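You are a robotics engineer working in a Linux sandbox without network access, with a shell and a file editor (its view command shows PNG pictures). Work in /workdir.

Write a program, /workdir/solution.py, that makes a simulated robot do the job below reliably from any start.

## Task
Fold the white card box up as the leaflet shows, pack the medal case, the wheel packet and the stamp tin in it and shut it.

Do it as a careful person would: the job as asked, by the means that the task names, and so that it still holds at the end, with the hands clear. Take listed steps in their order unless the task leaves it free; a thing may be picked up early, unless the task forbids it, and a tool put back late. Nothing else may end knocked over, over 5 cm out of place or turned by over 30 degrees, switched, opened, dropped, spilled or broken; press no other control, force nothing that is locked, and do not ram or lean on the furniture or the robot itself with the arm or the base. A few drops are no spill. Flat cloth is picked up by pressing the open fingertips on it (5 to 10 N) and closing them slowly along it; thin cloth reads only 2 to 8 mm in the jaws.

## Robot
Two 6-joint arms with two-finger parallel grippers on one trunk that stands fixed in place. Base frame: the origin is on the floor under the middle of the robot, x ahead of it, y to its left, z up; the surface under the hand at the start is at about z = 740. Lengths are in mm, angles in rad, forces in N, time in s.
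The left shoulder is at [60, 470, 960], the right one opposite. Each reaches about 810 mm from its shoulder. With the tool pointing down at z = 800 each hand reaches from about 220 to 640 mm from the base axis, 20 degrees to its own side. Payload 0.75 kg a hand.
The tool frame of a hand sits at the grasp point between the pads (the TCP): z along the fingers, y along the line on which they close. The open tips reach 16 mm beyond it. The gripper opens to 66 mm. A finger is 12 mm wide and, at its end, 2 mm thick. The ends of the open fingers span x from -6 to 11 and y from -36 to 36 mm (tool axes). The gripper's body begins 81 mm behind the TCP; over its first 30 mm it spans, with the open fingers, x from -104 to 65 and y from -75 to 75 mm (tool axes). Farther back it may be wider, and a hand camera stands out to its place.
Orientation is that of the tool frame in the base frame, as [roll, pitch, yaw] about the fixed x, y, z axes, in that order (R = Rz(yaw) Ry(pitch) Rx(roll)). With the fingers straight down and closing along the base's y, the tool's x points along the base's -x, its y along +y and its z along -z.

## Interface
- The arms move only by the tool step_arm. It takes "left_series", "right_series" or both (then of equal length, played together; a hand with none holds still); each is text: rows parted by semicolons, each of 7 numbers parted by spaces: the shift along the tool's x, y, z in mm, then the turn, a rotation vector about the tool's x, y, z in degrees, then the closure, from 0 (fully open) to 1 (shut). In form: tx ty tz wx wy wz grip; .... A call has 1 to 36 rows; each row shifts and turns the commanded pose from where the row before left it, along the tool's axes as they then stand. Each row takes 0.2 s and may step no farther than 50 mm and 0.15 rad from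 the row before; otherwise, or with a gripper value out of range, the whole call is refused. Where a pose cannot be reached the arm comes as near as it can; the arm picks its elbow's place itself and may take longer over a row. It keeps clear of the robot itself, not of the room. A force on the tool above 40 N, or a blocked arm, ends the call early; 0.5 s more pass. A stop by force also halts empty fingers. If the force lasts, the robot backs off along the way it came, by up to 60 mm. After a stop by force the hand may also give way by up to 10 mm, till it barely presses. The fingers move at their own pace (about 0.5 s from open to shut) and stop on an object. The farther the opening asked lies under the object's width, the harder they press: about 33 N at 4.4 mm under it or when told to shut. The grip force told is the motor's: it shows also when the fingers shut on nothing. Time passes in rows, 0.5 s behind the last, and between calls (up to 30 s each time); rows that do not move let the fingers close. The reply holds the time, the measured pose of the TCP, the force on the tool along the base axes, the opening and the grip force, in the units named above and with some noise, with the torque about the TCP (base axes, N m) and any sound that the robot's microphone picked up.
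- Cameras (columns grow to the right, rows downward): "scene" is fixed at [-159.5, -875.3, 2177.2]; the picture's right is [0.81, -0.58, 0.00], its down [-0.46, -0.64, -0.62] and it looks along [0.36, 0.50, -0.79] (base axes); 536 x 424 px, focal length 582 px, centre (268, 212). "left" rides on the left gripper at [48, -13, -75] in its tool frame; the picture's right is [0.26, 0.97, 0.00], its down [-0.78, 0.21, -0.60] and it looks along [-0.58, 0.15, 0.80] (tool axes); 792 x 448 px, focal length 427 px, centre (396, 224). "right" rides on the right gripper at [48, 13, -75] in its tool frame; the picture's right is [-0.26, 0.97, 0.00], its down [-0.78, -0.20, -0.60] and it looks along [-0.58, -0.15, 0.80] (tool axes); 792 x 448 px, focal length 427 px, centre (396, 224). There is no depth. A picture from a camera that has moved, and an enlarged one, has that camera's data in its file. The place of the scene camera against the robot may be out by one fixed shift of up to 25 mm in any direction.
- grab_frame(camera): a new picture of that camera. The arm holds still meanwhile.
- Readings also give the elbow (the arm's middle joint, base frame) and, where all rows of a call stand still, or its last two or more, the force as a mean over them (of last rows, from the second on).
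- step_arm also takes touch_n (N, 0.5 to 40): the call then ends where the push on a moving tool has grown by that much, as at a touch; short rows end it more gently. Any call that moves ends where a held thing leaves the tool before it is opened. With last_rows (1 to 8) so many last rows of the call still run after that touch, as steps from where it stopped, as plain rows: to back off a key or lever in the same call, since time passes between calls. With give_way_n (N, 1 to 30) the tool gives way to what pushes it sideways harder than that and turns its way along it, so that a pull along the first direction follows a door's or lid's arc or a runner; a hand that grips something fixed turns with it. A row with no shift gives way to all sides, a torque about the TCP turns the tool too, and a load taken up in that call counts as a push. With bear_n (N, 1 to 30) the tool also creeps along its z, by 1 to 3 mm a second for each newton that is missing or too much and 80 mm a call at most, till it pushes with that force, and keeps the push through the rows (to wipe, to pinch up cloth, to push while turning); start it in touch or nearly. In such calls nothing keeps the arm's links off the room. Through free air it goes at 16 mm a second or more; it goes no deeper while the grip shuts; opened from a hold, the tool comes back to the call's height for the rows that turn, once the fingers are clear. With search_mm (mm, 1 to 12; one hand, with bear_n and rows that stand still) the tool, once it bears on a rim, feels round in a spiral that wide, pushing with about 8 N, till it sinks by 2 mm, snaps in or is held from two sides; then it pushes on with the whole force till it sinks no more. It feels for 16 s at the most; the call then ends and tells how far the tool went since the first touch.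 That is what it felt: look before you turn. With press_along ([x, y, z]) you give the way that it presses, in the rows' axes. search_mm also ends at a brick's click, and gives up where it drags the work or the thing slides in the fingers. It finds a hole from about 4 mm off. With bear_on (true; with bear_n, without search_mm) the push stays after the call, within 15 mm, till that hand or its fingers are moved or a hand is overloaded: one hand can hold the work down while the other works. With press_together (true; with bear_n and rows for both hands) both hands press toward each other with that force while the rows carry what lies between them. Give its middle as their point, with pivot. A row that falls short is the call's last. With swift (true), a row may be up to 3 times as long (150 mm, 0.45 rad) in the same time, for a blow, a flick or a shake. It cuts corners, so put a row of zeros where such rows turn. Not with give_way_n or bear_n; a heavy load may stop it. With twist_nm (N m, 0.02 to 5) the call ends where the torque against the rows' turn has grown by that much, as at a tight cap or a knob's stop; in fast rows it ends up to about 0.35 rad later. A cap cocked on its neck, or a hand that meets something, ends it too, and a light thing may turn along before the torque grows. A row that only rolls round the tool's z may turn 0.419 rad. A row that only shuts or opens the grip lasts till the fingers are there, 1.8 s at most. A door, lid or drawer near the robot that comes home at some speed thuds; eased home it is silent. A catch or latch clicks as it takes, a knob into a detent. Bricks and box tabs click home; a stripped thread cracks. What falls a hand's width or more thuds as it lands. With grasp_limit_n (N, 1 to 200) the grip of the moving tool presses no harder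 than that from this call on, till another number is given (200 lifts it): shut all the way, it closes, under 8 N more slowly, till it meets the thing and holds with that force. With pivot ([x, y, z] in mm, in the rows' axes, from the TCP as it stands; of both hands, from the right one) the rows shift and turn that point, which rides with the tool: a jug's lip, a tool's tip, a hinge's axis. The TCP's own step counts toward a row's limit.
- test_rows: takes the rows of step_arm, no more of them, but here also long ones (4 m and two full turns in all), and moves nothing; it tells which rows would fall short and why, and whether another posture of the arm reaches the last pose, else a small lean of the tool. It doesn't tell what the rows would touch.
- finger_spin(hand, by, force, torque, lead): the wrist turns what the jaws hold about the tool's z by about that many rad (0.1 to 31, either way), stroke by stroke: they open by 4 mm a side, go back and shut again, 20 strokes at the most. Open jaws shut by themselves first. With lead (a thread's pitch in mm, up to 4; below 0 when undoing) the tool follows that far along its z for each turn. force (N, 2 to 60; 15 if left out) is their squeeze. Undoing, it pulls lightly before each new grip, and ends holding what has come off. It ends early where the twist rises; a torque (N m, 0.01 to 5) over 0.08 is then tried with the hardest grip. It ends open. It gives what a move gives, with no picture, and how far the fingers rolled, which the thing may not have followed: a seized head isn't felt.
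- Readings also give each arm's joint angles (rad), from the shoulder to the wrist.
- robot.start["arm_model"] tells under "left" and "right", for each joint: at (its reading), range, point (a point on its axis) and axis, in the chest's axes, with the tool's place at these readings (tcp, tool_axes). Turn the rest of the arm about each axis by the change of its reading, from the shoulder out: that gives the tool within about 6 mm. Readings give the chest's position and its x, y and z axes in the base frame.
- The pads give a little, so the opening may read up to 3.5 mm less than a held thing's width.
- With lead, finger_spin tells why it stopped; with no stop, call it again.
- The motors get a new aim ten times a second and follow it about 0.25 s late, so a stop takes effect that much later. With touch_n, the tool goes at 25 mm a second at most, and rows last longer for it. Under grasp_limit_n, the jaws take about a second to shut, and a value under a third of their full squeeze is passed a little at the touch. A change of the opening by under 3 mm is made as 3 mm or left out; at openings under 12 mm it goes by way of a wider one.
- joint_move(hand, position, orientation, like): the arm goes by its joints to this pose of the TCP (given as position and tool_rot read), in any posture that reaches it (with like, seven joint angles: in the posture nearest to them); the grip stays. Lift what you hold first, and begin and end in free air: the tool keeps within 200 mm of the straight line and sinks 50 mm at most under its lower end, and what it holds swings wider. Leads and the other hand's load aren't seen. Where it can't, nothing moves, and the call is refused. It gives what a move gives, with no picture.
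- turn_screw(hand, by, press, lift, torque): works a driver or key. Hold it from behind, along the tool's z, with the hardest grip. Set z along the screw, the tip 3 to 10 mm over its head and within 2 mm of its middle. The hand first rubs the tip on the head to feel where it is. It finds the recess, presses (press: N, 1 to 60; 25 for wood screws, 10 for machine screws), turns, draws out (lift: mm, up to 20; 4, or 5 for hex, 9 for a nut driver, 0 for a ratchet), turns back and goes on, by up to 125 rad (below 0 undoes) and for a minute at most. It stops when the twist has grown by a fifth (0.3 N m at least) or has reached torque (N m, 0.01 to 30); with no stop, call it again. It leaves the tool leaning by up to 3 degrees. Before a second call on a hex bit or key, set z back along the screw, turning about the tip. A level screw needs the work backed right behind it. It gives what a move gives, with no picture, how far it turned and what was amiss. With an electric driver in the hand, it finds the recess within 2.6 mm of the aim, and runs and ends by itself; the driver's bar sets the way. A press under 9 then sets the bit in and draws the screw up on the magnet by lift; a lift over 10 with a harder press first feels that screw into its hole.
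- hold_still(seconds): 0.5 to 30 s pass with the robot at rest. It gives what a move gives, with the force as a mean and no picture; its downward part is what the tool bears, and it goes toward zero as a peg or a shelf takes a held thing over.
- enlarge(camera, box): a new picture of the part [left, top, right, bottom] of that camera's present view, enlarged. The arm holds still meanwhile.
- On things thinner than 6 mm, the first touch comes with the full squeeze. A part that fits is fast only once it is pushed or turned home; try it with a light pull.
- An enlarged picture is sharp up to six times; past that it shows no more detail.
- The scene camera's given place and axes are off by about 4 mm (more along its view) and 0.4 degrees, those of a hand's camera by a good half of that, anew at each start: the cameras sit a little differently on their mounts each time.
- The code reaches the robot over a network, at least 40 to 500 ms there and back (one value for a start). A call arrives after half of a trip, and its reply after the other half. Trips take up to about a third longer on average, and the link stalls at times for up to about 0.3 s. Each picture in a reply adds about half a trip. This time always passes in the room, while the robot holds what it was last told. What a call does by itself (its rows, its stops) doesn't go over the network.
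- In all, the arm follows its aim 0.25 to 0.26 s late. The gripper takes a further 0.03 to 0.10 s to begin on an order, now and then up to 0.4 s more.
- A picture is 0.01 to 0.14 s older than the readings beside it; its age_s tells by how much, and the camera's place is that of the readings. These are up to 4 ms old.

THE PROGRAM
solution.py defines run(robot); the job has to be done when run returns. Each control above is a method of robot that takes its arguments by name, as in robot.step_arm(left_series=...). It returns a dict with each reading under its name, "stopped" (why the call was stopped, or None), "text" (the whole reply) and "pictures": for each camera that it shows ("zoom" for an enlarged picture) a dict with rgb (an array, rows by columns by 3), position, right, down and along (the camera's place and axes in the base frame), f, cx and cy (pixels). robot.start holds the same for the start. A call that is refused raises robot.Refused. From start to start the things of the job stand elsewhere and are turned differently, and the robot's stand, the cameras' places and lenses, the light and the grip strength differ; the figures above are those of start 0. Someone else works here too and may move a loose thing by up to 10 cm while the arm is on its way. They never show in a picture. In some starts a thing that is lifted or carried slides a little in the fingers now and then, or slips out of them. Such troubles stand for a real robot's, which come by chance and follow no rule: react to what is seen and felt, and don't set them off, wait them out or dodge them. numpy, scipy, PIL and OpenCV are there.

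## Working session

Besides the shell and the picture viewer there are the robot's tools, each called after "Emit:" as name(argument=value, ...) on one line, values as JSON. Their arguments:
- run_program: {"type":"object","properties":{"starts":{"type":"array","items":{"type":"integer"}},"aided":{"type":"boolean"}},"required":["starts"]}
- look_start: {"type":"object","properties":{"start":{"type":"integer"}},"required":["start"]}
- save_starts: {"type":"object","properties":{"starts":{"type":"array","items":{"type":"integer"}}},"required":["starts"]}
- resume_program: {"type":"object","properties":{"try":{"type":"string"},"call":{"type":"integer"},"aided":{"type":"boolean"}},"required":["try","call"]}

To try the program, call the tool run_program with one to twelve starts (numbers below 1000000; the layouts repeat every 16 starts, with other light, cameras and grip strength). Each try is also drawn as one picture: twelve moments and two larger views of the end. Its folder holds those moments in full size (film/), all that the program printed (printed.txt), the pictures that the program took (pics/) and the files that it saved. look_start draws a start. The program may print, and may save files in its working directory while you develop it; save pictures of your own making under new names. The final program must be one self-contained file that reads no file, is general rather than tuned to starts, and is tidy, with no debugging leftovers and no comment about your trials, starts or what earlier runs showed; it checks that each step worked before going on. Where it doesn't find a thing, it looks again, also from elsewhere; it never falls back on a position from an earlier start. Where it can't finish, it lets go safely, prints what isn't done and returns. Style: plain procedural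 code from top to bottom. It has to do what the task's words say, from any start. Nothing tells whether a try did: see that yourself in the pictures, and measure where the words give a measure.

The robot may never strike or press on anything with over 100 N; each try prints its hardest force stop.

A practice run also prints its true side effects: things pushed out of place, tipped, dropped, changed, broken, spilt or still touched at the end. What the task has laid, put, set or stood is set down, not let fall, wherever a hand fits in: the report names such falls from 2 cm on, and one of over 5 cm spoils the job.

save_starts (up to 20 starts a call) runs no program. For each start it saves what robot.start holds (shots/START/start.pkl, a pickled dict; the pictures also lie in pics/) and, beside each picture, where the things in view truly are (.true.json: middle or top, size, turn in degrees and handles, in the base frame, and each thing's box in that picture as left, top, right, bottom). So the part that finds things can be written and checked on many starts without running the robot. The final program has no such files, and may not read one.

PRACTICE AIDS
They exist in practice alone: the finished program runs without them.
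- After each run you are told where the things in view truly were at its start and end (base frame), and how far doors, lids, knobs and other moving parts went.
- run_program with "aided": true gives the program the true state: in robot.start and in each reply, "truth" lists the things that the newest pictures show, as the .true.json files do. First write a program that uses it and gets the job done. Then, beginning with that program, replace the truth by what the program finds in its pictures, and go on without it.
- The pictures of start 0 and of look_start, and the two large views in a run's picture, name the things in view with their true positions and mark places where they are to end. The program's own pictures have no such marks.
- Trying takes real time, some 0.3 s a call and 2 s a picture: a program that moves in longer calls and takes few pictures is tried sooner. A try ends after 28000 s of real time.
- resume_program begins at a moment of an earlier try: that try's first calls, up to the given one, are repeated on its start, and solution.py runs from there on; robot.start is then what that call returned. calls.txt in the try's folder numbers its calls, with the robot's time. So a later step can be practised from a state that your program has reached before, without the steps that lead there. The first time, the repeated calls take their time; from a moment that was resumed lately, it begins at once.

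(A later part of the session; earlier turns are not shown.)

```bash
cd /workdir/src; cat > h_skills.py <<'E'


# ---------------------------------------------------------------- holding, pinching and pushing card

# Points on the edges of the shut fingers, from the middle of their tips.
SHUT = np.array([[np.interp(d, (0, 18, 42, 60), x), side * np.interp(d, (0, 18, 42, 60), (2, 12, 22, 28)), -d]
                 for x in ((-2, -9, -20, -22), (9, 13, 20, 22)) for side in (-1, 1) for d in range(0, 61, 3)])


def sprung(degrees):
    """About where a crease comes to rest after it was held at this angle."""
    return 0.6 * degrees - 4


def hold_pose(hold, height=CARD, push=NO_PUSH):
    spot, T, opening = hold
    return at(vec(*spot, height) - lowest_corner(T), T, opening, push)


def plan_pair(hand, options, steps_of, spots, headings=range(0, 360, 30)):
    """The best of the options for a hand, and how the other holds the card down at one of the spots meanwhile."""
    cost, option, swept = choose(hand, options, steps_of)
    if option is None or not spots:
        return cost, hand, option, None
    steps = steps_of(option)
    shapes = steps[0][1] + steps[len(steps) // 2][1] + steps[-1][1]
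    holds = [(0.5 * k + 0.04 * tilt + 0.1 * (56 - opening),
              (spot, axes(lean(tilt, level(heading)), roll * level(heading + 90)), opening))
             for k, spot in enumerate(spots) for tilt in (10, 25, 40) for heading in headings for roll in (1, -1)
             for opening in (56.0, 16.0)]
    extra, hold, _ = choose(other_hand(hand), holds, lambda each: [(hold_pose(each, z), shapes) for z in (CARD, 70)],
                            swept)
    return cost + extra, hand, option, hold


def press(hand, hold, force=16.0, clear=14.0):
    """Press the card to the table with both finger tips, which touch nothing above the height clear."""
    travel(hand, hold_pose(hold, 110))
    move(hand, hold_pose(hold, clear))
    trim(hand)
    state['holder'], state['hold'] = hand, hold_pose(hold, CARD, -force * UP)
    move(hand, hold_pose(hold), state['hold'], step=3)


def braced(push):
    """The holder's move that keeps its hold and adds a push along the table, given in the box frame."""
    p, R, opening, down = state['hold']
    return {state['holder']: [(p, R, opening, down + box_frame(state['box'])[0] @ push)]}


def unpress():
    move(state['holder'], raised(state['hold'], 0), raised(state['hold'], 110))
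    state['holder'], state['folds']['tilt'] = None, 0.0


def stages(course, step):
    """Sets of fold angles that lead through a course of such, in steps of at most so many degrees."""
    result = [{**state['folds'], **course[0]}]
    for goal in course[1:]:
        start = result[-1]
        count = int(np.ceil(max(abs(goal[name] - start[name]) for name in goal) / step + 1e-3))
        result += [{**start, **{name: start[name] + (goal[name] - start[name]) * (k + 1) / count for name in goal}}
                   for k in range(count)]
    return result


def pinch_pose(grip, folds, push=NO_PUSH):
    """The pose that pinches a panel at a spot, the fingers pointing along heading in the flat blank."""
    name, spot, heading, roll = grip
    Q, t = panel_frames({**state['folds'], **folds})[name]
    T = axes(Q @ level(heading), roll * Q[:, 2])
    return at(Q @ vec(*spot, 0) + t - 2.5 * T[:, 0], T, 0.0, push)


def plan_pinch(hand, name, choices, course, opening, spots=(), headings=range(0, 360, 30)):
    """Plan to pinch a panel by one of the choices (price, spot, heading) and lead it through a course of folds."""
    shaped = [(folds, [card_shape(folds, NAMES)]) for folds in stages(course, 45)]

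    def steps(grip):
        return [(backed(pinch_pose(grip, course[0]), 50, opening), shaped[0][1])] \
            + [(pinch_pose(grip, folds), shapes) for folds, shapes in shaped]

    options = [(price, (name, spot, heading, roll)) for price, spot, heading in choices for roll in (1, -1)]
    return plan_pair(hand, options, steps, spots, headings)


def check_pinch(hand, name):
    if not 0.7 < jaws(hand) < 7:
        raise Trouble('the fingers do not hold the %s' % name.rstrip('+-'))


def pinch(hand, grip, folds, opening):
    pose = pinch_pose(grip, folds)
    travel(hand, raised(backed(pose, 70, opening), 25))
    move(hand, backed(pose, 50, opening))
    trim(hand)
    move(hand, backed(pose, 0, opening))
    move(hand, pose)
    check_pinch(hand, grip[0])
    state['folds'].update(folds)


def lead(hand, grip, course, push_of=lambda folds: NO_PUSH):
    """Lead the pinched panel through a course of folds."""
    way = stages([{}, *course], 10)[1:]
    move(hand, *[pinch_pose(grip, folds, push_of(folds)) for folds in way], step=6)
    state['folds'] = way[-1]
    check_pinch(hand, grip[0])


def release(hand, opening=30.0):
    pose = pose_aimed(hand)
    move(hand, backed(pose, 0, opening), loose=True)
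    move(hand, backed(pose, 70, opening), loose=True)


def poke(folds, name, spot, T):
    """Where the shut finger tips are when they touch a panel's outer face at spot.

    Gives the place of the tips, the way into the face, and how far from spot the fingers really touch."""
    Q, t = panel_frames({**state['folds'], **folds})[name]
    fingers = vec(*spot, 0) + SHUT @ T.T @ Q
    depth = np.where(within(PANELS[name][3], fingers), fingers[:, 2], -np.inf)
    return Q @ vec(*spot, -CARD / 2 - depth.max()) + t, Q[:, 2], np.linalg.norm(fingers[depth.argmax(), :2] - spot)


def push_panel(name, top, targets, spots, force, seconds, setting=None):
    """Push a panel on to the angle top with shut finger tips and keep it there, while the other hand holds the card."""
    start, setting = state['folds'][name], setting or {}
    course = [{**setting, name: angle} for angle in np.linspace(start, top, 3)]
    shapes, options = [card_shape(folds, [name]) for folds in course], []
    for target in targets:
        for tilt, heading, turn in np.ndindex(3, 12, 8):
            T = axes(lean(15 + 14 * tilt, level(30 * heading)), level(45 * turn))
            places, _, astray = zip(*[poke(folds, name, target, T) for folds in course])
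            options.append((0.15 * (max(astray) + astray[-1]) + 0.5 * tilt, (target, T, places)))

    def steps(option):
        return [(at(place, option[1]), [shape]) for place, shape in zip(option[2], shapes)]

    def arc(angle, push=0.0):
        place, inward, _ = poke({**setting, name: angle}, name, target, T)
        return at(place, T, 0.0, push * inward)

    hand, (target, T, _), hold = arrange(lambda: cheapest(plan_pair(each, options, steps, spots) for each in HANDS))
    press(other_hand(hand), hold, 14, 45 if setting else 14)
    state['folds'].update(setting)
    travel(hand, raised(arc(start - 14), 80))
    move(hand, raised(arc(start - 14), 20))
    trim(hand)
    move(hand, arc(start - 14), *[arc(angle, force) for angle in np.linspace(start, top, 10)], step=4)
    wait(seconds)
    free = max(start, sprung(top)) - 22
    move(hand, *[arc(angle) for angle in np.linspace(top, free, 8)], raised(arc(free), 80), step=6)
    state['folds'][name] = max(start, sprung(top))
    unpress()


# ---------------------------------------------------------------- moving the goods


def grasp_pose(place, grip, opening, height=0.0):
    """The pose that holds a good at place, or this much higher."""
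    turn, tilt = grip
    T = rot_z(place[3] + turn) @ axes(lean(tilt, X), Y)
    return place[:3] + (6 + height) * UP - TIP * T[:, 2] - 3 * T[:, 0], T, opening, NO_PUSH


def plan_good(name, place, goal):
    """The hand, its grip and the good's yaw at the goal, for taking a good from place to goal."""
    size, shapes = GOODS[name], [card_shape({})]
    turns = np.arange(0, 4, 1 if size[0] == size[1] else 2) * np.pi / 2
    options = [(0.1 * abs(tilt), ((turn, tilt), goal + [0, 0, 0, flip - turn]))
               for turn in turns for tilt in range(-40, 41, 10) for flip in (0, np.pi)]

    def steps(option):
        return [(grasp_pose(where, option[0], opening, height), shapes) for where, opening, height in
                ((place, 66, 0), (place, 66, 80), (option[1], size[1], 80), (option[1], size[1] + 6, 0))]

    return cheapest(plan_pair(hand, options, steps, ()) for hand in HANDS)


def pick(name, goal):
    """Grasp a good in a way that allows setting it down at goal; gives the hand, its grip and the two places."""
    for _ in range(6):
        place = state['goods'].pop(name)
        _, hand, option, _ = plan_good(name, place, goal)
        state['goods'][name] = place
        if option is None:
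            raise Trouble('the %s is out of reach' % name)
        grip, end = option
        park(other_hand(hand))
        travel(hand, grasp_pose(place, grip, 66, 100))
        move(hand, grasp_pose(place, grip, 66, 36))
        trim(hand)
        seek_good(name, [take_view(hand)])
        seen = state['goods'][name]
        turn = wrap((seen[3] - place[3]) * symmetry(name)) / symmetry(name)
        if np.linalg.norm(pose_aimed(hand)[0] - grasp_pose(seen, grip, 66, 36)[0]) < 25 and abs(turn) < 0.25:
            place = vec(*seen[:3], place[3] + turn)
            move(hand, grasp_pose(place, grip, 66, 24), grasp_pose(place, grip, 66), step=4)
            move(hand, grasp_pose(place, grip, 0), grasp_limit_n=GRASP)
            wait(1)
            if abs(jaws(hand) + 1 - GOODS[name][1]) > 4:
                raise Trouble('the fingers do not hold the %s' % name)
            return hand, grip, place, end
    raise Trouble('the %s does not stay in its place' % name)


def carry_good(hand, name, grip, start, end):
    """Carry the grasped good from start to above end, no higher than what lies between asks for."""
    roll = [inverse(hand, *grasp_pose(place, grip, 0)[:2]) for place in (start, end)]
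    poses = [forward(hand, q) for q in np.linspace(*roll, 21)]
    shapes, size, heights = [card_shape({})], GOODS[name], []
    p0, R0 = poses[0]
    lattice = np.array([[x, y, 0.25] for x in np.linspace(-0.5, 0.5, 7) for y in np.linspace(-0.5, 0.5, 5)])
    held = (start[:3] + lattice * size @ rot_z(start[3]).T - p0) @ R0
    poses = [(vec(*p[:2], p0[2]), R, 0.0, NO_PUSH) for p, R in poses]
    for p, R, _, _ in poses:
        lacks = []
        for height in range(16, 200, 8):
            q = inverse(hand, p + height * UP, R, strict=False)
            load = np.c_[p + height * UP + held @ R.T, np.full(len(held), 5.0)]
            lacks.append((tightness(np.vstack([load, balls(hand, q, size[1])]), shapes) + 0.01 * height, height))
        heights.append(min(lacks)[1])
    way = [raised(pose, max(heights[max(0, k - 1):k + 2])) for k, pose in enumerate(poses)]
    move(hand, way[0], step=6)
    move(hand, *way[1:], step=14)


def move_good(name, goal):
    """Pick a good up and set it down at the place goal."""
    hand, grip, start, end = pick(name, goal)
    del state['goods'][name]
    try:
        carry_good(hand, name, grip, start, end)
        trim(hand)
        pose = grasp_pose(end, grip, 0)
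        expected = end + np.append(pose_now(hand)[0] - pose[0], 0)
        seen, quality = find_good(take_view(hand), name, expected[2])
        if quality > 0.7:
            end = end - np.append(np.clip((seen - expected)[:2], -25, 25), [0, 0])
        move(hand, (vec(*grasp_pose(end, grip, 0)[0][:2], pose_aimed(hand)[0][2]), *pose[1:]))
        move(hand, grasp_pose(end, grip, 0, 10), step=6)
        trim(hand)
        move(hand, grasp_pose(end, grip, 0), step=3)
        move(hand, grasp_pose(end, grip, GOODS[name][1] + 6), loose=True)
        move(hand, grasp_pose(end, grip, GOODS[name][1] + 6, 75), loose=True, grasp_limit_n=200)
    finally:
        state['goods'][name] = vec(*tips(pose_now(hand))[:2], goal[2], end[3])
    seek_good(name, [take_view(hand)])


# ---------------------------------------------------------------- moving the box

RIM = np.array([[side * x, y, CARD] for side in (1, -1) for x, y in ((85, -190), (135, -140), (135, 135), (122, 260),
                                                                     (65, 325))])


def places_between(start, goal, count):
    return start + np.outer(np.linspace(0, 1, count), np.append((goal - start)[:2], wrap(goal[2] - start[2])))


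def work_places():
    """Places for the box, on the table and off the leaflet, the handiest first; a flat blank keeps its yaw."""
    way, places = state['way'], []
    square = 0.0 if way > 0 else np.pi
    turns = np.radians(np.arange(-24, 25, 12)) if can_carry() else [wrap(state['box'][2] - square)]
    for x, y, turn in [(x, y, turn) for x in range(335, 490, 25) for y in range(-155, 95, 35) for turn in turns]:
        R, origin = box_frame(vec(x, way * y, square + turn))
        on_table = cdist(origin + np.outer((-110, 0, 190), R @ Y), state['table']).min(1).max() < 45
        if on_table and all(gaps(origin + RIM @ R.T, Q[None], t[None], low, high).min() > 25
                            for Q, t, low, high in state['leaflet']):
            places.append((np.linalg.norm([x - 410, 0.5 * (y + 50), 150 * turn]), vec(x, way * y, wrap(square + turn))))
    return [place for _, place in sorted(places, key=lambda each: each[0])]


def in_the_way(points, boxes, margin):
    """Which points lie near the blank at any of these places, or where a hand works before its front."""
    return np.any([blank_cover(points + shift * box_frame(box)[0] @ Y, box, margin)
                   for box in boxes for shift in (0, 110)], axis=0)


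def clear_way(goal):
    """Put aside the goods that lie where the box is to go."""
    boxes = [*places_between(state['box'], goal, 6), goal + [0, -70 * state['way'], 0]]

    def put_aside(name):
        place, spots = state['goods'][name], state['table']
        others = [each[:3] for other, each in state['goods'].items() if other != name]
        free = ~in_the_way(spots, boxes, 85) & (cdist(spots, others).min(1) > 115)
        free &= np.abs(cdist(spots, [shoulder(hand) for hand in HANDS]).min(1) - 460) < 100
        for Q, t, low, high in state['leaflet']:
            free &= gaps(spots, Q[None], t[None], low, high)[:, 0] > 110
        for spot in sorted(spots[free], key=lambda spot: np.linalg.norm(spot - place[:3]))[::5]:
            if plan_good(name, place + [0, 0, 30, 0], np.append(spot, 0))[0] < EASY:
                return move_good(name, np.append(spot, 0))
        raise Trouble('there is no room for the %s' % name)

    for name in GOODS:
        insist('put the %s aside' % name, lambda: put_aside(name),
               lambda: not in_the_way(good_corners(name, state['goods'][name]), boxes[:-1], 15).any(), None)


def can_carry():
    """Whether the flap stands high enough to be pinched."""
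    Q, t = panel_frames(state['folds'])['flap']
    return (Q @ vec(0, 305, 0) + t)[2] > (16 if state['folds']['flap'] > 35 else 34)


def carried(pose, box):
    """A pose as it would be if the box took the hand along to the place box."""
    (R0, origin0), (R1, origin1) = box_frame(state['box']), box_frame(box)
    return origin1 + R1 @ R0.T @ (pose[0] - origin0), R1 @ R0.T @ pose[1], pose[2], pose[3]


def flap_to_pinch():
    """The flap's angle for a pinch: steep enough for the hand to be clear of the table."""
    folds = state['folds']
    return {'flap': max(folds['flap'], 30 - folds['back'] - folds['lid'])}


def carry_box(goal):
    """Pinch the flap and draw the box over the table to the place goal."""
    hand, folds, boxes = state['lid hand'], flap_to_pinch(), places_between(state['box'], goal, 7)
    options = [(0.1 * abs(turn), ('flap', (0, 305), turn - 90, roll)) for turn in range(-45, 46, 15) for roll in (1, -1)]
    grip = choose(hand, options, lambda each: [(carried(backed(pinch_pose(each, folds), distance, 40), box), [])
                                               for box in boxes[::3] for distance in (0, 70)])[1]
    if grip is None:
        raise Trouble('the flap is out of reach')
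    pinch(hand, grip, folds, 40)
    move(hand, *[carried(pinch_pose(grip, folds), box) for box in boxes])
    state['box'] = goal
    release(hand, 40)


def nudge_box(way, distance):
    """Shove the flat blank along one of its axes, with two finger tips against its edge."""
    edge = vec(0, 68, 0) - (134 if way[0] else 254) * way
    options = [(0.15 * tilt, axes(lean(tilt, -way), roll * np.cross(UP, way))) for tilt in (0, 10, 20, 30)
               for roll in (1, -1)]

    def pose(T, ahead, height, push=NO_PUSH):
        return at(edge + ahead * way + height * UP - lowest_corner(T), T, 56.0, push)

    def steps(T):
        return [(pose(T, ahead, height), []) for ahead in (-22, distance) for height in (3, 80)]

    _, hand, T, _ = cheapest(plan_pair(each, options, steps, ()) for each in HANDS)
    if T is not None:
        park(other_hand(hand))
        travel(hand, pose(T, -22, 80))
        move(hand, pose(T, -22, 12))
        trim(hand)
        move(hand, pose(T, -22, 0), pose(T, -22, 0, -6 * UP), pose(T, distance - 4, 0, 2 * way - 6 * UP), step=5)
        move(hand, pose(T, distance - 14, 0), pose(T, distance - 14, 80))
        state['box'] = state['box'] + distance * box_frame(state['box'])[0] @ way


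def shift_box(goal):
    """Bring the box to the place goal."""
    clear_way(goal)
    if can_carry():
        carry_box(goal)
        look()
        return
    for axis in (X, Y, X):
        distance = (box_frame(goal)[1] - box_frame(state['box'])[1]) @ box_frame(state['box'])[0] @ axis
        if abs(distance) > 15:
            nudge_box(np.sign(distance) * axis, abs(distance))
            look()


def arrange(plan):
    """Make a plan, which gives its cost first; where that is high, first move the box to a place where it is lower."""
    for _ in range(2):
        here, best = state['box'], plan()
        if best[0] <= EASY:
            return best[1:]
        goal, bound = None, best[0] - 6
        for k, place in enumerate(work_places()[:120]):
            if bound < EASY - 6 + 0.1 * k:
                break
            state['box'] = place
            cost = plan()[0] + 0.05 * k
            if cost < bound:
                goal, bound = place, cost
        state['box'] = here
        if goal is None:
            break
        shift_box(goal)
    best = plan()
    if best[0] == np.inf:
        raise Trouble('the hands cannot get at the card')
    return best[1:]
E
cat > i_job.py <<'E'


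# ---------------------------------------------------------------- folding the box

SIGNS = {'+': 1, '-': -1}
LID_SPOTS = [(0, 190), (30, 190), (-30, 190)]
BASE_SPOTS = [(0, 0), (0, 30), (0, -30), (30, 0), (-30, 0)]


def pry_lid(attempt):
    """Lift the flat lid by pressing a pad against the edge of a wing, and crease it so that it stays off the table."""
    hand, force, top = state['lid hand'], min(10.0 + 1.5 * attempt, 14.0), 68

    def pose(option, angle, out=0.0, height=0.0, inward=0.0, upward=0.0):
        side, T = option
        Q, t = panel_frames({'lid': angle})['lid']
        normal = vec(0.367 * side, 0.93, 0)
        return pad_at(t + Q @ (vec(100 * side, 269.3, -CARD / 2) + out * normal) + height * UP, T, -normal, 30.0,
                      Q @ (upward * UP - inward * normal))

    def plan(side):
        normal = vec(0.367 * side, 0.93, 0)
        along = np.cross(UP, normal)
        Q = rot(np.radians(6) * along)
        options = [(0.1 * abs(tilt) + (2 if side == state['way'] * (-1) ** attempt else 0),
                    (side, axes(Q @ lean(tilt, along), roll * Q @ normal)))
                   for tilt in range(-20, 21, 10) for roll in (1, -1)]
        return plan_pair(hand, options, lambda each: [(pose(each, angle), [card_shape({'lid': min(angle, 55)}, NAMES)])
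                                                      for angle in (0, 30, 55)], [(33 * side, 108)], [90])

    _, option, hold = arrange(lambda: cheapest(plan(side) for side in (1, -1)))
    travel(hand, pose(option, 0, 10, 90))
    move(hand, pose(option, 0, 10, 12))
    trim(hand)
    press(other_hand(hand), hold, 15)
    move(hand, pose(option, 0, 10), pose(option, 0, 10, upward=-8), step=3)
    move_both({hand: [pose(option, 0, inward=force, upward=-6)],
               **braced(0.5 * force * vec(0.367 * option[0], 0.93, 0))}, step=3)
    move(hand, *[pose(option, angle, inward=force * min(1, 1.6 - angle / 65), upward=min(angle / 15, 1.3))
                 for angle in (0, 0, 2, 4, 7, 10, *np.linspace(15, top, 9))], step=4)
    wait(20)
    move_both({hand: [pose(option, 0.7 * top, inward=3), pose(option, 0.6 * top, 10), pose(option, 0.6 * top, 25, 40)],
               **braced(NO_PUSH)}, step=4)
    state['folds']['lid'] = 31.0
    unpress()


def crease_lid(attempt):
    """Make the lid stand higher than it does."""
    if not can_carry():
        return pry_lid(attempt)
    top = np.clip(state['folds']['lid'] / 0.6 + 42, 70, 100)
    course = [flap_to_pinch(), {'back': 0, 'lid': top, 'flap': state['folds']['flap'] + 5}]
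    hand, grip, hold = arrange(lambda: plan_pinch(state['lid hand'], 'flap', [(0, (0, 305), -90)], course, 40,
                                                  [(0, 108), (0, 55)]))
    pinch(hand, grip, course[0], 40)
    press(other_hand(hand), hold)
    lead(hand, grip, course[1:])
    wait(20)
    lead(hand, grip, [{'lid': sprung(top) - 5}])
    release(hand, 40)
    unpress()


def rock(hold):
    """Press the creased lid flat, which tips the rest of the blank up so that its panels can be pinched."""
    press(state['lid hand'], hold, 16, 60)
    state['folds'].update(tilt=13.0, lid=13.0, back=0.0)
    look([state['front hand']])
    if state['folds']['tilt'] < 8:
        unpress()
        look()
        crease_lid(0)
        raise Trouble('the blank does not tip up')
    return state['folds']['tilt']


def roll_side(sign, attempt):
    """Fold a side wall up and over by turning the wrist, with its front ear for a handle."""
    side, ear, top = 'side' + sign, 'front ear' + sign, 138
    choices = [(0.3 * (15 - turn), (116 * SIGNS[sign], -118), 90 + turn * SIGNS[sign]) for turn in (15, 8, 0)]

    def course(tilt):
        high = max(tilt, 22)
        return [{'tilt': tilt, 'lid': tilt, 'back': 0, ear: np.clip(24 - tilt, 0, 16)},
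                {'tilt': high, 'lid': high, ear: 0}, {side: top}]

    hand, grip, hold = arrange(lambda: plan_pinch(state['front hand'], ear, choices, course(13), 60, LID_SPOTS))
    tilt = rock(hold)
    pinch(hand, grip, course(tilt)[0], 60)
    lead(hand, grip, course(tilt)[1:])
    wait(25)
    lead(hand, grip, [{side: 100}, {side: sprung(top), 'tilt': tilt + 3, 'lid': tilt + 3}])
    release(hand)
    unpress()
    state['folds']['lid'] = tilt + 8


def raise_side(sign, attempt):
    if state['folds']['side' + sign] < 50:
        return roll_side(sign, attempt)
    push_panel('side' + sign, 146, [(126 * SIGNS[sign], y) for y in (0, -40, 40)],
               [(-40 * SIGNS[sign], y) for y in (0, 45, -45)] + [(0, 55), (0, -55)], 3, 30)


def fold_ear(name, attempt):
    side, end = SIGNS[name[-1]], -1 if name.startswith('front') else 1
    push_panel(name, min(156 + 6 * attempt, 166), [(97 * side, 125.5 * end - 2.5)],
               [(-20 * side, -20 * end), (20 * side, -45 * end), (-40 * side, 30 * end), (-40 * side, -45 * end)], 1, 25)


def straighten_side(sign, attempt):
    push_panel('side' + sign, 96 + 2 * attempt, [(126 * SIGNS[sign], y) for y in (0, -40, 40)],
               [(-30 * SIGNS[sign], y) for y in (0, 45, -45)] + [(0, 45), (0, -45)], 3, 10 + 10 * min(attempt, 2))


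def crease_front(attempt):
    """Pinch the inner wall, and crease first the roll and then the foot of the front wall."""
    choices = [(0.2 * abs(turn), (0, -166), 90 + turn) for turn in range(-30, 31, 15)]
    rolled, lifted = {'front': 0, 'top': 62, 'inner': 62}, {'front': 68, 'top': 30, 'inner': 30}

    def course(tilt):
        bent = state['folds']['front'] + state['folds']['top'] + tilt
        return [{'tilt': tilt, 'lid': tilt, 'back': 0, 'inner': max(state['folds']['inner'], 22 - bent)},
                {'tilt': 0, 'lid': 0, 'front': 0, 'top': 30, 'inner': 30}, rolled]

    def plan():
        first = plan_pinch(state['front hand'], 'inner', choices, course(13) + [lifted], 60, LID_SPOTS)
        second = plan_pinch(state['front hand'], 'inner', [(0, *first[2][1:3])] if first[2] else [],
                            [rolled, lifted], 0, [(0, 30), (0, 45)])
        return max(first[0], second[0]), *first[1:], second[3]

    hand, grip, lid_hold, base_hold = arrange(plan)
    way = course(rock(lid_hold))
    pinch(hand, grip, way[0], 60)
    lead(hand, grip, way[1:2])
    unpress()
    state['folds']['lid'] = 18.0
    press(state['lid hand'], base_hold)
    lead(hand, grip, [rolled])
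    wait(25)
    lead(hand, grip, [lifted], lambda folds: 3 * min(1, folds['front'] / 15) * -lean(folds['front'], -Y))
    wait(20)
    lead(hand, grip, [{'front': 34, 'top': 33, 'inner': 33}])
    release(hand)
    unpress()


def front_axes(tilt):
    return axes(lean(tilt, Y), state['way'] * Y)


def front_pad(angle, radius, push):
    """The outer pad of the open hand pushing on the front wall."""
    Q, t = panel_frames({'front': angle})['front']
    return pad_at(t + Q @ vec(0, -81.5 - radius, -CARD / 2), front_axes(50), Y, 66.0, push * Q[:, 2])


def tuck_pose(dip, height):
    """The outer tip on the front wall at this height, the inner one on the inner wall, which dips below level."""
    a = np.radians(dip)
    y, z = 8.3 + 33 * np.cos(a) + 1.5 * np.sin(a), 49.5 - height - 33 * np.sin(a) + 1.5 * np.cos(a)
    return pad_at(vec(0, -83, height), front_axes(np.degrees(np.arctan2(z, y))), Y, np.hypot(y, z), 3 * Y)


def astride(y, z, tilt, opening, down=0.0):
    """The hand astride the front wall."""
    T = front_axes(tilt)
    return at(vec(0, y, z) - 3.5 * T[:, 0], T, opening, -down * UP)


def tuck_front(attempt):
    """Raise the front wall, roll the inner wall over the ears and squeeze its tabs into their slots."""
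    hand, start = state['front hand'], state['folds']['front']
    rolled = start > 75 and state['folds']['top'] + state['folds']['inner'] > 145
    shapes = [card_shape({'front': 90, 'top': 90, 'inner': 90}, NAMES)]
    poses = [front_pad(min(start, 80) - 10, 40, 0), tuck_pose(-25, 26), astride(-79, 17, -14, 30)]
    hold = arrange(lambda: plan_pair(hand, [(0, poses)], lambda each: [(pose, shapes) for pose in each],
                                     [(0, 40), (0, 55)]))[2]
    press(other_hand(hand), hold)
    if rolled:
        travel(hand, astride(-66, 100, 0, 54))
        trim(hand)
        move(hand, astride(-66, 22, 0, 54), astride(-75, 20, 0, 14), step=5, loose=True)
    else:
        first = front_pad(min(start, 80) - 10, 40, 0)
        outside = (first[0] - 30 * box_frame(state['box'])[0] @ Y, *first[1:])
        travel(hand, raised(outside, 70))
        move(hand, outside, first, step=6)
        trim(hand)
        rising = [front_pad(a, r, (a - 30) / 20) for a, r in ((35, 37), (45, 37), (55, 37), (65, 37), (75, 37),
                                                              (83, 35), (89, 32)) if a > min(start, 80)]
        extra = follow(hand, rising, 8)
        tucking = [tuck_pose(*each) for each in ((-25, 26), (-10, 26), (5, 25), (20, 24), (35, 23), (48, 22))]
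        extra = follow(hand, [pad_at(vec(0, -83, 27), front_axes(52), Y, 66.0, 3 * Y), *tucking], 12, extra)
        move(hand, (*tucking[-1][:2], 14.0, tucking[-1][3] + extra), loose=True)
        wait(1)
    state['folds'].update(front=90.0, top=90.0, inner=90.0)
    for _ in range(3):
        move(hand, astride(-75, 20, 0, 28), step=3, loose=True)
        move(hand, astride(-79, 17, -14, 30, 2), step=3, loose=True)
        move(hand, astride(-79, 17, -14, 0, 2), loose=True)
        move(hand, astride(-79, 17, -8, 0, 2), astride(-77.5, 17, -2, 0, 2), astride(-77, 17, 1, 0, 2), step=2, loose=True)
        flat = 5 < jaws(hand) < 10
        if flat:
            break
    move(hand, astride(-75, 20, 0, 28), step=3, loose=True)
    move(hand, astride(-75, 100, 0, 34), loose=True)
    unpress()


def roll_wing(sign, attempt):
    """Fold a wing of the lid over by turning the wrist."""
    if not can_carry():
        return crease_lid(attempt)
    name, top, lid = 'wing' + sign, 112, state['folds']['lid']
    choices = [(0.2 * abs(15 - turn), (108 * SIGNS[sign], 248), -90 - turn * SIGNS[sign]) for turn in (0, 15, 30)]
    course = [{'lid': max(lid, 20)}, {'lid': 44}, {name: top}]
    hand, grip, hold = arrange(lambda: plan_pinch(state['lid hand'], name, choices, course, 60, BASE_SPOTS))
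    press(other_hand(hand), hold)
    pinch(hand, grip, course[0], 60)
    lead(hand, grip, course[1:])
    wait(15)
    lead(hand, grip, [{name: sprung(top)}, {'lid': max(lid, 30)}])
    release(hand)
    unpress()


def fold_flap(attempt):
    """Pinch the flap and fold it so far that it will spring against the front wall from inside."""
    if not can_carry():
        return crease_lid(attempt)
    now, lid = state['folds']['flap'], state['folds']['lid']
    top = 108 + 8 * attempt if now < 62 else 25
    course = [flap_to_pinch(), {'lid': min(lid, 12), 'flap': top}]
    choices = [(0.2 * abs(turn), (0, 306), turn - 90) for turn in range(-30, 31, 15)]
    hand, grip, hold = arrange(lambda: plan_pinch(state['lid hand'], 'flap', choices, course, 40, BASE_SPOTS))
    press(other_hand(hand), hold)
    pinch(hand, grip, course[0], 40)
    lead(hand, grip, course[1:])
    wait(25)
    lead(hand, grip, [{'lid': lid, 'flap': 62}])
    release(hand)
    unpress()


def press_wing(sign, attempt):
    side = SIGNS[sign]
    push_panel('wing' + sign, min(160 + 4 * attempt, 168), [(112 * side, y) for y in (215, 195, 240)],
               [(-30 * side, 170), (0, 160), (-30 * side, 150)], 2 + attempt, 25, {'tilt': 8, 'back': 0, 'lid': 8})


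def crease_back(attempt):
    """Draw the lid up by its flap, keeping it taut so that the back wall folds and the lid stays straight."""
    top = min(78 + 6 * attempt, 88)
    course = [flap_to_pinch(), {'back': 25, 'lid': 10}, {'back': top, 'lid': 6, 'flap': state['folds']['flap'] - 5}]
    choices = [(0.2 * abs(turn), (0, 303), turn - 90) for turn in range(-30, 31, 15)]
    hand, grip, hold = arrange(lambda: plan_pinch(state['lid hand'], 'flap', choices, course, 40, [(0, 52), (0, 40)]))
    press(other_hand(hand), hold, 17)
    pinch(hand, grip, course[0], 40)
    lead(hand, grip, course[1:], lambda folds: -6 * min(1, folds['back'] / 20) * lean(90 - folds['back'] - 10, -Y))
    wait(25)
    lead(hand, grip, [{'back': sprung(top), 'lid': 14}])
    release(hand)
    unpress()


def fold_box():
    folds = lambda name: state['folds'][name]
    clear_way(state['box'])
    insist('lift the lid off the table', crease_lid, lambda: folds('lid') > 24)
    shift_box(work_places()[0])
    for sign in SIGNS:
        insist('raise the side walls', lambda k: raise_side(sign, k), lambda: folds('side' + sign) > 72)
    for name in NAMES[3:7]:
        insist('fold the ears in', lambda k: fold_ear(name, k), lambda: folds(name) > 80)
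    for sign in SIGNS:
        insist('set the side walls upright', lambda k: straighten_side(sign, k), lambda: folds('side' + sign) > 82)
    insist('crease the front wall', crease_front, lambda: folds('front') > 22 and folds('top') + folds('inner') > 50)
    insist('lock the front wall', tuck_front, lambda: folds('front') > 82 and folds('top') + folds('inner') > 168)
    for sign in SIGNS:
        insist('fold the wings up', lambda k: roll_wing(sign, k), lambda: folds('wing' + sign) > 48)
    insist('fold the flap', fold_flap, lambda: 48 < folds('flap') < 78)
    for sign in SIGNS:
        insist('fold the wings in', lambda k: press_wing(sign, k), lambda: folds('wing' + sign) > 87)
    if np.abs(state['box'] - work_places()[0])[:2].max() > 40:
        shift_box(work_places()[0])
    insist('raise the back wall', crease_back, lambda: folds('back') > 32)


# ---------------------------------------------------------------- packing and shutting

SLOTS = {'wheel packet': (0, 41), 'stamp tin': (-33, -19), 'medal case': (43, -19)}


def packed(name):
    R, origin = box_frame(state['box'])
    corners = (good_corners(name, state['goods'][name]) - origin) @ R
    return np.all(np.abs(corners[:, :2] - [0, 4]) < [77.5, 71])


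def pack(name, attempt):
    R, origin = box_frame(state['box'])
    move_good(name, np.append(origin + R @ vec(*SLOTS[name], CARD), state['box'][2]))


def closing_pose(back, lid, forth=0.0, down=0.0, off=0.0):
    """The upper tip of the open hand on the lid's outer face, the lower one no nearer than the back wall."""
    Q, t = panel_frames({'back': back, 'lid': lid})['lid']
    point = t + Q @ vec(0, 129.7 + 52, -2.5 - off)
    tilt = min(62, np.degrees(np.arccos(np.clip((83.5 - point[1]) / 66, 0, 1))))
    T = axes(lean(tilt, -Y), state['way'] * Y)
    return at(point + 33 * state['way'] * T[:, 1] - 3.5 * T[:, 0], T, 66.0, -forth * Y - down * UP)


def front_tip(y, z, tilt, forth=0.0, down=0.0):
    T = front_axes(tilt)
    return at(vec(0, y - 2, z) - 3.5 * T[:, 0], T, 0.0, forth * Y - down * UP)


def shut_lid(attempt):
    """One hand swings the back wall and the lid over; the other keeps the box in place and guides the flap in."""
    pusher, stop = state['lid hand'], state['front hand']
    back, lid = state['folds']['back'], state['folds']['lid']
    travel(stop, front_tip(-130, 90, 45))
    move(stop, front_tip(-92, 42, 45))
    trim(stop)
    move(stop, front_tip(-83, 42, 45))
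    first = closing_pose(back, lid, off=10)
    behind = (first[0] + box_frame(state['box'])[0] @ vec(0, 90, 15), *first[1:])
    travel(pusher, raised(behind, 20))
    move(pusher, behind, first)
    trim(pusher)
    move(pusher, closing_pose(max(back, 50), lid), closing_pose(70, lid + 4, 1, 1), step=4)
    move_both({pusher: [closing_pose(90, max(28, lid + 10), 3, 2)], stop: [front_tip(-83, 42, 45, 3, 1)]}, step=4)
    move(pusher, closing_pose(90, 45, 3, 3), closing_pose(90, 60, 2, 3), step=3)
    move_both({pusher: [closing_pose(90, 60, 0, 3)], stop: [front_tip(-88, 42, 45), front_tip(-108, 56, 32)]}, step=3)
    move(pusher, closing_pose(90, 69, 0, 3), step=3)
    move_both({pusher: [closing_pose(90, 69, 4, 3)], stop: [front_tip(-70, 56, 30, 4)]}, step=3)
    move(pusher, closing_pose(90, 81, 4, 6), step=3)
    move_both({pusher: [closing_pose(90, 81, 0, 6)], stop: [front_tip(-80, 62, 30), front_tip(-95, 70, 35)]}, step=3)
    move(pusher, closing_pose(90, 92, 0, 10), step=3)
    wait(20)
    state['folds'].update(back=90.0, lid=90.0, flap=90.0)
    move_both({pusher: [closing_pose(90, 60), backed(closing_pose(90, 60), 60)],
               stop: [backed(front_tip(-95, 70, 35), 60)]}, step=4)


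def insist(what, action, done, check=look):
    """Do an action, which is told how often it was tried before, until done says that it has worked."""
    for attempt in range(5):
        if done():
            return
        try:
            action(attempt)
            if check:
                check()
        except (Trouble, state['robot'].Refused) as trouble:
            print('Trying to %s: %s.' % (what, trouble))
            let_go()
            look()
    if not done():
        raise Failure('could not %s' % what)


def run(robot):
    begin(robot)
    survey()
    job()


def job():
    fold_box()
    for name in GOODS:
        insist('pack the ' + name, lambda k: pack(name, k), lambda: packed(name), None)
    look()
    insist('shut the lid', shut_lid, lambda: state['folds']['back'] + state['folds']['lid'] > 175)
    park(*HANDS)
E
python3 - <<'E'
import re
def sub(f,a,b):
    s=open(f).read(); assert a in s,(f,a); open(f,'w').write(s.replace(a,b))
sub('a_base.py','''    """A step that could not be done."""
''','''    """Something that went wrong in a step, which may be tried again."""


class Failure(Exception):
    """A step that could not be done."""
''')
sub('e_plan.py','''def other_hand(hand):''','''def cheapest(plans):
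    return min(plans, key=lambda plan: plan[0])


def other_hand(hand):''')
sub('d_room.py','''def good_corners(''','''def symmetry(name):
    """How often a good looks the same in one full turn."""
    return 4 if GOODS[name][0] == GOODS[name][1] else 2


def good_corners(''')
sub('h_skills.py',"lambda: put_aside(name),","lambda attempt: put_aside(name),")
E
cd ..; python3 - <<'E'
import json;d=json.load(open('shots/0/pics/000_scene.true.json'))
print([t['name'] for t in d['things']])
E
cat runs/074_start0/calls.txt | head -3; ls runs/074_start0/pics | head -5; df -h /workdir | tail -1
```

```text
['white card box', 'medal case', 'wheel packet', 'stamp tin', 'white card box left front ear', 'white card box inner wall', 'white card box wall top', 'white card box left lid wing', 'white card box front wall', 'white card box left back ear', 'white card box lid', 'white card box back wall', 'white card box left side', 'white card box lid flap', 'white card box right front ear', 'white card box right lid wing']
1 0.8 s joint_move
2 1.6 s joint_move
3 5.7 s step_arm
112_scene.json
112_scene.png
120_zoom.json
120_zoom.png
128_zoom.json
/dev/vda        252G  1.8G   80G   3% /
```

```bash
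cd /workdir; mkdir -p tool; cat > tool/dbg.py <<'E'


import pickle, base64, time, zlib
np.set_printoptions(precision=1, suppress=True, linewidth=200)
SHORT={'left side':'side-','right side':'side+','left front ear':'front ear-','right front ear':'front ear+','left back ear':'back ear-','right back ear':'back ear+','front wall':'front','wall top':'top','inner wall':'inner','back wall':'back','lid':'lid','left lid wing':'wing-','right lid wing':'wing+','lid flap':'flap'}
AB={n:''.join(w[0] for w in n.rstrip('+-').split())+n[len(n.rstrip('+-')):] for n in NAMES+['tilt']}; AB.update(flap='fl',tilt='T')
DBG=dict(truth={},n=0,depth=0,skip=0,looks=0,t0=time.time(),shown={},stop=99,cheat=False,verbose=())
class Proxy:
    def __init__(s,r): s.r=r; s.start=r.start; s.Refused=r.Refused
    def __getattr__(s,k):
        def f(**o):
            r=getattr(s.r,k)(**o)
            if k not in('grab_frame','enlarge'): DBG['truth']={}
            else: DBG['raw']=next(iter(r['pictures'].values()))['rgb']
            for t in r.get('truth',[]): DBG['truth'][SHORT.get(t['name'][15:],t['name'])]=t
            for l in r.get('text','').split('\n'):
                if any(w in l for w in('short by','body','heard')): print('   !t=%.0f'%r['clock'],l[:110])
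            if r.get('stopped'): print('   !stop t=%.0f'%r['clock'],r['stopped'][:110])
            return r
        return f
def true_state():
    T=DBG['truth']; f={n:t['now'] for n,t in T.items() if 'now' in t}
    pts=[(n,vec(*t['centre'])) for n,t in T.items() if n in('white card box','front','top','inner','back','lid','flap')]
    if 'white card box' not in T: return None,f
    b=T['white card box']; yaw=np.radians(b['yaw']); c=vec(*b['centre'])
    f['tilt']=np.degrees(np.arcsin(np.clip((c[2]-741.4)/129.7,0,1))) if c[2]>743 else 0.0
    P=np.array([p for _,p in pts]); L=(P-c)@rot_z(yaw)
    if np.ptp(L[:,1])>150: k=np.polyfit(L[:,1],L[:,0],1); yaw-=k[0]; c=c+k[1]*rot_z(yaw)@X
    c=c-rot_z(yaw)@Y*129.7*(1-np.cos(np.radians(f['tilt'])))
    return vec(c[0],c[1],yaw),f
def to_mine(b):
    t0,m0=state['frame']; d=wrap(m0[2]-t0[2])
    return np.append(m0[:2]+(rot_z(d)@np.append((b-t0)[:2],0))[:2],wrap(b[2]+d))
def ff(*names): T=DBG['truth']; return '/'.join('%.0f'%T[n]['now'] if n in T else '?' for n in names)
def err(h): return np.round((tips(pose_now(h))-tips(pose_aimed(h)))@box_frame(state['box'])[0]).astype(int)
_take_view=take_view
def take_view(*a):
    v=_take_view(*a); v['raw']=DBG.get('raw'); return v
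def slim(v): return {**{k:x for k,x in v.items() if k in('name','lens','place','axes','joints')},'png':cv2.imencode('.png',v['raw'])[1]}
_fit_box=globals().get('fit_box')
def fit_box(views):
    prior=(state['box'].copy(),dict(state['folds'])); b,f=true_state(); b=None if b is None else to_mine(b); DBG['looks']+=1
    if views[0]['raw'] is not None and views[0]['raw'].shape[0]>50:
        pickle.dump(dict(views=[slim(v) for v in views],prior=prior,box=b,folds=f,**{k:state.get(k) for k in('errors','goods','leaflet','holder','aim','opening','way')}),open('look_%04d.pkl'%state['reply']['clock'],'wb'))
    s=''
    if DBG['cheat']:
        state['folds'].update(f)
        if b is not None: state['box']=b
        s=' unseen '+' '.join(AB[n] for n in NAMES[1:] if n not in f) if 0<len(f)<15 else ''
    else:
        t=time.time(); _fit_box(views)
        bad=['%s:%.0f'%(AB[n],f[n]) for n in f if abs(f[n]-state['folds'][n])>4 and n not in('top','inner')]
        if 'top' in f and 'inner' in f and abs(f['top']+f['inner']-state['folds']['top']-state['folds']['inner'])>6: bad.append('t+i:%.0f'%(f['top']+f['inner']))
        if b is not None and (np.abs((b-state['box'])[:2]).max()>2.5 or abs(wrap(b[2]-state['box'][2]))>.015): bad.append('box %s'%np.round((state['box']-b)*[1,1,57]))
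        s=' TRUE '+' '.join(bad) if bad else ''
    now={**{AB[n]:v for n,v in state['folds'].items()},'x':state['box'][0],'y':state['box'][1],'yaw':np.degrees(state['box'][2])}
    ch={k:v for k,v in now.items() if abs(v-DBG['shown'].get(k,0))>2.5}; DBG['shown'].update(ch)
    print('  >',' '.join('%s=%.0f'%kv for kv in ch.items())+s)
def save(tag):
    d={k:v for k,v in state.items() if k not in('robot','reply','views')}; d['clock']=state['reply']['clock']; d['n']=DBG['n']
    pickle.dump(d,open('state_%s.pkl'%tag,'wb'))
class Halt(BaseException): pass
def stepwise(fn):
    def g(*a,**k):
        if DBG['depth']==0:
            DBG['n']+=1
            if DBG['n']<DBG['skip']: return
            save(DBG['n'])
            if DBG['n']>=DBG['stop']: raise Halt
            if fn.__name__!='insist' or not a[2](): print('%d %s t=%.0f'%(DBG['n'],a[0] if isinstance(a[0],str) else fn.__name__,state['reply']['clock']),end='')
        DBG['depth']+=1
        try: return fn(*a,**k)
        finally: DBG['depth']-=1
    return g
insist,clear_way,shift_box=stepwise(insist),stepwise(clear_way),stepwise(shift_box)
_arrange=arrange
def arrange(plan):
    costs=[]
    def p(): r=plan(); costs.append(r[0]); return r
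    t=time.time()
    try: r=_arrange(p)
    finally: print(' [c%.0f%s]'%(costs[-1],' from %.0f, %d plans %.0fs'%(costs[0],len(costs),time.time()-t) if len(costs)>1 else ''),end='')
    return r
_play=play
def play(paths,**o):
    try: _play(paths,**o)
    finally:
        if DBG['n'] in DBG['verbose'] and min(tips(pose_aimed(h))[2] for h in paths)<TABLE+DBG.get('low',75):
            b=true_state()[0]; print('    %.0f'%state['reply']['clock'],ff(*DBG['watch']),*['%s%s %.1f'%(h[0],err(h),jaws(h)) for h in paths],'' if b is None else np.round((to_mine(b)-state['box'])*[1,1,57]).astype(int))
_seek_good=seek_good
def seek_good(name,*a,**k):
    _seek_good(name,*a,**k); t=DBG['truth'].get(name)
    if t and 'frame' in state:
        m=to_mine(vec(*t['centre'][:2],np.radians(t['yaw']))); g=state['goods'][name]; d=np.append(g[:2]-m[:2],57*wrap((g[3]-m[2])*symmetry(name))/symmetry(name))
        if np.abs(d).max()>3: print('  (%s off %s)'%(name,np.round(d)),end='')
_find_table=find_table
def find_table(views):
    if views[0].get('raw') is not None: pickle.dump(dict(views=[slim(v) for v in views],**{k:state[k] for k in('errors','box','goods','leaflet')}),open('survey.pkl','wb'))
    return _find_table(views)
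_calibrate=calibrate
def calibrate():
    v=_calibrate()
    if 'truth' in state['robot'].start:
        state['robot'].grab_frame(camera='scene'); state['frame']=(true_state()[0],state['box'].copy())
    return v
_begin,_survey,_run=begin,survey,run
def begin(robot):
    if 'STATE' not in globals(): return _begin(robot)
    state.update(pickle.loads(zlib.decompress(base64.b64decode(STATE)))); state['robot']=robot; state['reply']=robot.start; DBG['skip']=DBG.get('jump',state['n'])
    if 'left_position' not in robot.start: wait(.5)
    DBG['shown']={AB[n]:v for n,v in state['folds'].items()}
def survey():
    if 'STATE' not in globals(): _survey()
def run(robot):
    try: _run(Proxy(robot))
    except Halt: print('halt')
    except Exception:
        import traceback; print(''.join(traceback.format_exc().splitlines(True)[-7:]))
    print('end t=%.0f real %.0f'%(state['reply']['clock'],time.time()-DBG['t0']))
E
cat > tool/mk.py <<'E'
#!/usr/bin/env python3
"""mk.py [final] [from=RUN:N] [key=value ...] [x=EXTRA.py]  -> solution.py (and tool/lib.py)"""
import sys,glob,base64,zlib,pickle,py_compile
src=''.join(open(f).read() for f in sorted(glob.glob('/workdir/src/*.py')))
open('/workdir/tool/lib.py','w').write(src)
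if 'lib' in sys.argv: sys.exit()
if 'final' not in sys.argv:
    opts=dict(a.split('=',1) for a in sys.argv[1:])
    src+=open('/workdir/tool/dbg.py').read()
    if 'from' in opts:
        r,n=opts.pop('from').split(':'); d=glob.glob('/workdir/runs/%03d_*'%int(r))[0]; b=open(d+'/state_%s.pkl'%n,'rb').read()
        src+='STATE=%r\n'%base64.b64encode(zlib.compress(b)).decode(); t=pickle.loads(b)['clock']
        c=[l.split() for l in open(d+'/calls.txt')]; c=[l for l in c if len(l)>3 and l[3] in('step_arm','hold_still','joint_move')]
        print('resume',d.split('/')[-1],min(c,key=lambda l:abs(float(l[1])-t))[:4],t)
    if 'x' in opts: src+=open(opts.pop('x')).read()
    for k,v in opts.items(): src+='DBG[%r]=%s\n'%(k,v)
open('/workdir/solution.py','w').write(src); py_compile.compile('/workdir/solution.py',doraise=True)
E
chmod +x tool/mk.py
cat > tool/dry.py <<'E'
"""dry.py LAYOUT...: kinematic run of solution.py (built with dbg) with an ideal card"""
import sys,runpy,numpy as np,json,pickle,os,glob
from scipy.spatial.transform import Rotation as Ro
os.makedirs('/tmp/dry',exist_ok=True); os.chdir('/tmp/dry')
for lay in sys.argv[1:]:
    g=runpy.run_path('/workdir/solution.py'); G=g['run'].__globals__; state=G['state']; G['DBG']['cheat']=True
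    start=pickle.load(open('/workdir/shots/%s/start.pkl'%lay,'rb'))
    class Fake:
        class Refused(Exception): pass
        def __init__(s):
            s.start=start; s.t=0; s.calls=s.pics=0; s.pose={h:[np.array(start[h+'_position']),Ro.from_euler('xyz',start[h+'_tool_rot']).as_matrix(),66] for h in('left','right')}; s.held=1.7; s.first=True
        def rep(s):
            r={'clock':s.t,'stopped':None,'text':''}; s.calls+=1
            for h,(p,R,o) in s.pose.items():
                if h in state['aim']: q=state['aim'][h]
                else: q=G['inverse'](h,p,R,strict=False)
                r.update({h+'_position':list(p),h+'_tool_rot':list(Ro.from_matrix(R).as_euler('xyz')),h+'_opening':max(o,s.held),h+'_joint angles':list(np.insert(G['inverse'](h,p,R,like=q,strict=False),2,0))})
            return r
        def hold_still(s,seconds): s.t+=seconds; return s.rep()
        def joint_move(s,**k): return s.rep()
        def step_arm(s,**k):
            for h in('left','right'):
                if h+'_series' in k:
                    rows=np.array([[float(v) for v in r.split()] for r in k[h+'_series'].split(';')])
                    assert len(rows)<=36 and np.linalg.norm(rows[:,:3],axis=1).max()<=50 and np.radians(np.linalg.norm(rows[:,3:6],axis=1)).max()<=.15,('refused',np.abs(rows).max(0))
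                    q=s.aims[h]; s.pose[h]=[*G['forward'](h,q-G['joint_error'](q,state['errors'][h])),66*(1-rows[-1,6])]
            s.t+=.2*len(rows)+.5
            return s.rep()
        def grab_frame(s,camera,box=None):
            s.pics+=1
            p=start['pictures'][camera] if s.first else {'rgb':np.zeros((20,20,3),'u1'),'position':[0,0,2000],'right':[1,0,0],'down':[0,-1,0],'along':[0,0,-1],'f':500,'cx':10,'cy':10}
            return {'pictures':{camera:p,'zoom':p}}
        enlarge=grab_frame
    F=Fake(); F.aims={}
    def rows_for(hand,path,f=G['rows_for']): F.aims[hand]=path[-1][0]; return f(hand,path)
    G['rows_for']=rows_for
    def survey():
        saved=[f for f in glob.glob('/workdir/runs/*/state_1.pkl') if int(f.split('start')[1].split('/')[0])%16==int(lay)]
        if saved:
            d=pickle.load(open(sorted(saved)[-1],'rb')); state.update({k:d[k] for k in('box','goods','leaflet','table','way','lid hand','front hand')}); F.first=False; return
        T={t['name']:t for f in glob.glob('/workdir/shots/%s/pics/*.true.json'%lay) for t in json.load(open(f))['things']}
        b=T['white card box']; state['box']=np.array([*b['centre'][:2],np.radians(b['yaw'])])
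        for k,n in enumerate(G['GOODS']): t=T.get(n,{'centre':[400+60*k,-500+1000*(k==0)],'yaw':0}); state['goods'][n]=np.array([*t['centre'][:2],740,np.radians(t['yaw'])])
        views=[G['take_view']('scene')]; F.first=False
        state['leaflet']=G['find_leaflet'](views); gr=G['table_grid'](4.)[::5,::5].reshape(-1,3)-[0,0,3]; state['table']=gr[(gr[:,0]>330)&(gr[:,0]<700)&(abs(gr[:,1])<520)]
        state['way']=np.sign(np.cos(state['box'][2])); state['lid hand'],state['front hand']=G['HANDS'][::int(state['way'])]
        print('leaflet',[l[1] for l in state['leaflet']])
    if 'STATE' in G: F.first=False; F.start={}
    else: G['survey']=survey
    G['seek_good']=lambda *a,**k:None; G['find_good']=lambda *a,**k:(None,0)
    def held(name,w):
        f=G[name]
        def h(*a):
            keep=F.held; F.held=w(*a)
            try: return f(*a)
            finally: F.held=keep
        G[name]=h
    held('move_good',lambda n,goal:(print(' (%s->%s)'%(n,goal[:2].round()),end=''),G['GOODS'][n][1]-1)[1]); held('tuck_front',lambda k:8.5); held('carry_box',lambda k:1.7)
    print('=== layout',lay); g['run'](F); print('calls',F.calls,'pics',F.pics)
E
tool/mk.py cheat=True && time python3 tool/dry.py 0
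```

```text
=== layout 0
leaflet [array([692., 108., 743.])]
1 clear_way t=0Trying to put the stamp tin aside: there is no room for the stamp tin.
  > x=442 y=-85 yaw=19
Trying to put the stamp tin aside: there is no room for the stamp tin.
  > 
Trying to put the stamp tin aside: there is no room for the stamp tin.
  > 
Trying to put the stamp tin aside: there is no room for the stamp tin.
  > 
Trying to put the stamp tin aside: there is no room for the stamp tin.
  > 
           ^^^^^^^^^^^^^^^^^^^^^^^^^^^^^^^^^^^^^^^^^^^^^^^^^^^^^^^^^^^^^^^^^^^^^^^^^^^^^^^^^^^^^^^^^^^^^
  File "/workdir/solution.py", line 1838, in g
    try: return fn(*a,**k)
                ~~^^^^^^^^
  File "/workdir/solution.py", line 1751, in insist
    raise Failure('could not %s' % what)
<run_path>.Failure: could not put the stamp tin aside

end t=15 real 1
calls 17 pics 11
real	0m1.755s
user	0m1.700s
sys	0m0.135s
```

```bash
cd /workdir; cat > tool/ed.py <<'E'
import glob
def sub(a,b,n=1):
    fs=[f for f in sorted(glob.glob('/workdir/src/*.py')) if a in open(f).read()]
    assert fs and (n==0 or sum(open(f).read().count(a) for f in fs)==n),(a[:60],[(f,open(f).read().count(a)) for f in fs])
    for f in fs: s=open(f).read(); open(f,'w').write(s.replace(a,b))
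def fn(text,after=None):
    """replace the function of that name (or insert after another); a bare name deletes it"""
    import re
    text=text.strip('\n'); name=re.match(r'(?:def )?(\w+)',text).group(1); key=after or name
    for f in sorted(glob.glob('/workdir/src/*.py')):
        s=open(f).read(); m=re.search(r'^def %s\(.*?(?=\n\n\n|\n*\Z)'%key,s,re.S|re.M)
        if m:
            if after: s=s[:m.end()]+'\n\n\n'+text+s[m.end():]
            elif text==name: s=s[:m.start()]+s[m.end():].lstrip('\n')
            else: s=s[:m.start()]+text+s[m.end():]
            open(f,'w').write(s.rstrip('\n')+'\n'); return
    raise KeyError(key)
E
cd tool; python3 - <<'E'
from ed import *
fn('''
def blank_cover(points, box, margin):
    """Which points lie within margin of the card, were it at the place box with its lid laid flat."""
    R, origin = box_frame(box)
    Q, t, _ = card_shape({'tilt': 0, 'back': 0, 'lid': 0})
    return gaps((points - origin) @ R * [1, 1, 0], Q, t, PANEL_LOW, PANEL_HIGH).min(1) <= margin
''')
fn('''
def in_the_way(points, goal, margin):
    """Which points lie near the card's way to the place goal, or where a hand works before its front there."""
    before = goal - 110 * box_frame(goal)[0] @ Y
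    return np.any([blank_cover(points, box, margin) for box in (*places_between(state['box'], goal, 6), before)], axis=0)
''')
sub("""    boxes = [*places_between(state['box'], goal, 6), goal + [0, -70 * state['way'], 0]]

""","")
sub("in_the_way(spots, boxes, 85)","in_the_way(spots, goal, 80)")
sub("boxes[:-1], 15)","goal, 12)")
sub("    clear_way(state['box'])\n","    clear_way(work_places()[0])\n")
sub("def work_places():","def work_places(turning=True):")
sub("the handiest first; a flat blank keeps its yaw.","the handiest first.")
sub("if can_carry() else [wrap","if turning else [wrap")
sub("enumerate(work_places()[:120])","enumerate(work_places(can_carry())[:120])")
E
./mk.py cheat=True && time python3 dry.py 0
```

```text
=== layout 0
leaflet [array([692., 108., 743.])]
1 clear_way t=0 (stamp tin->[ 560. -400.])  File "/workdir/solution.py", line 1227, in move_good
    hand, grip, start, end = pick(name, goal)
                             ~~~~^^^^^^^^^^^^
  File "/workdir/solution.py", line 1196, in pick
    move(hand, grasp_pose(place, grip, 0), grasp_limit_n=GRASP)
                                                         ^^^^^
NameError: name 'GRASP' is not defined

end t=10 real 0
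calls 6 pics 2
real	0m0.695s
user	0m0.792s
sys	0m0.108s
```

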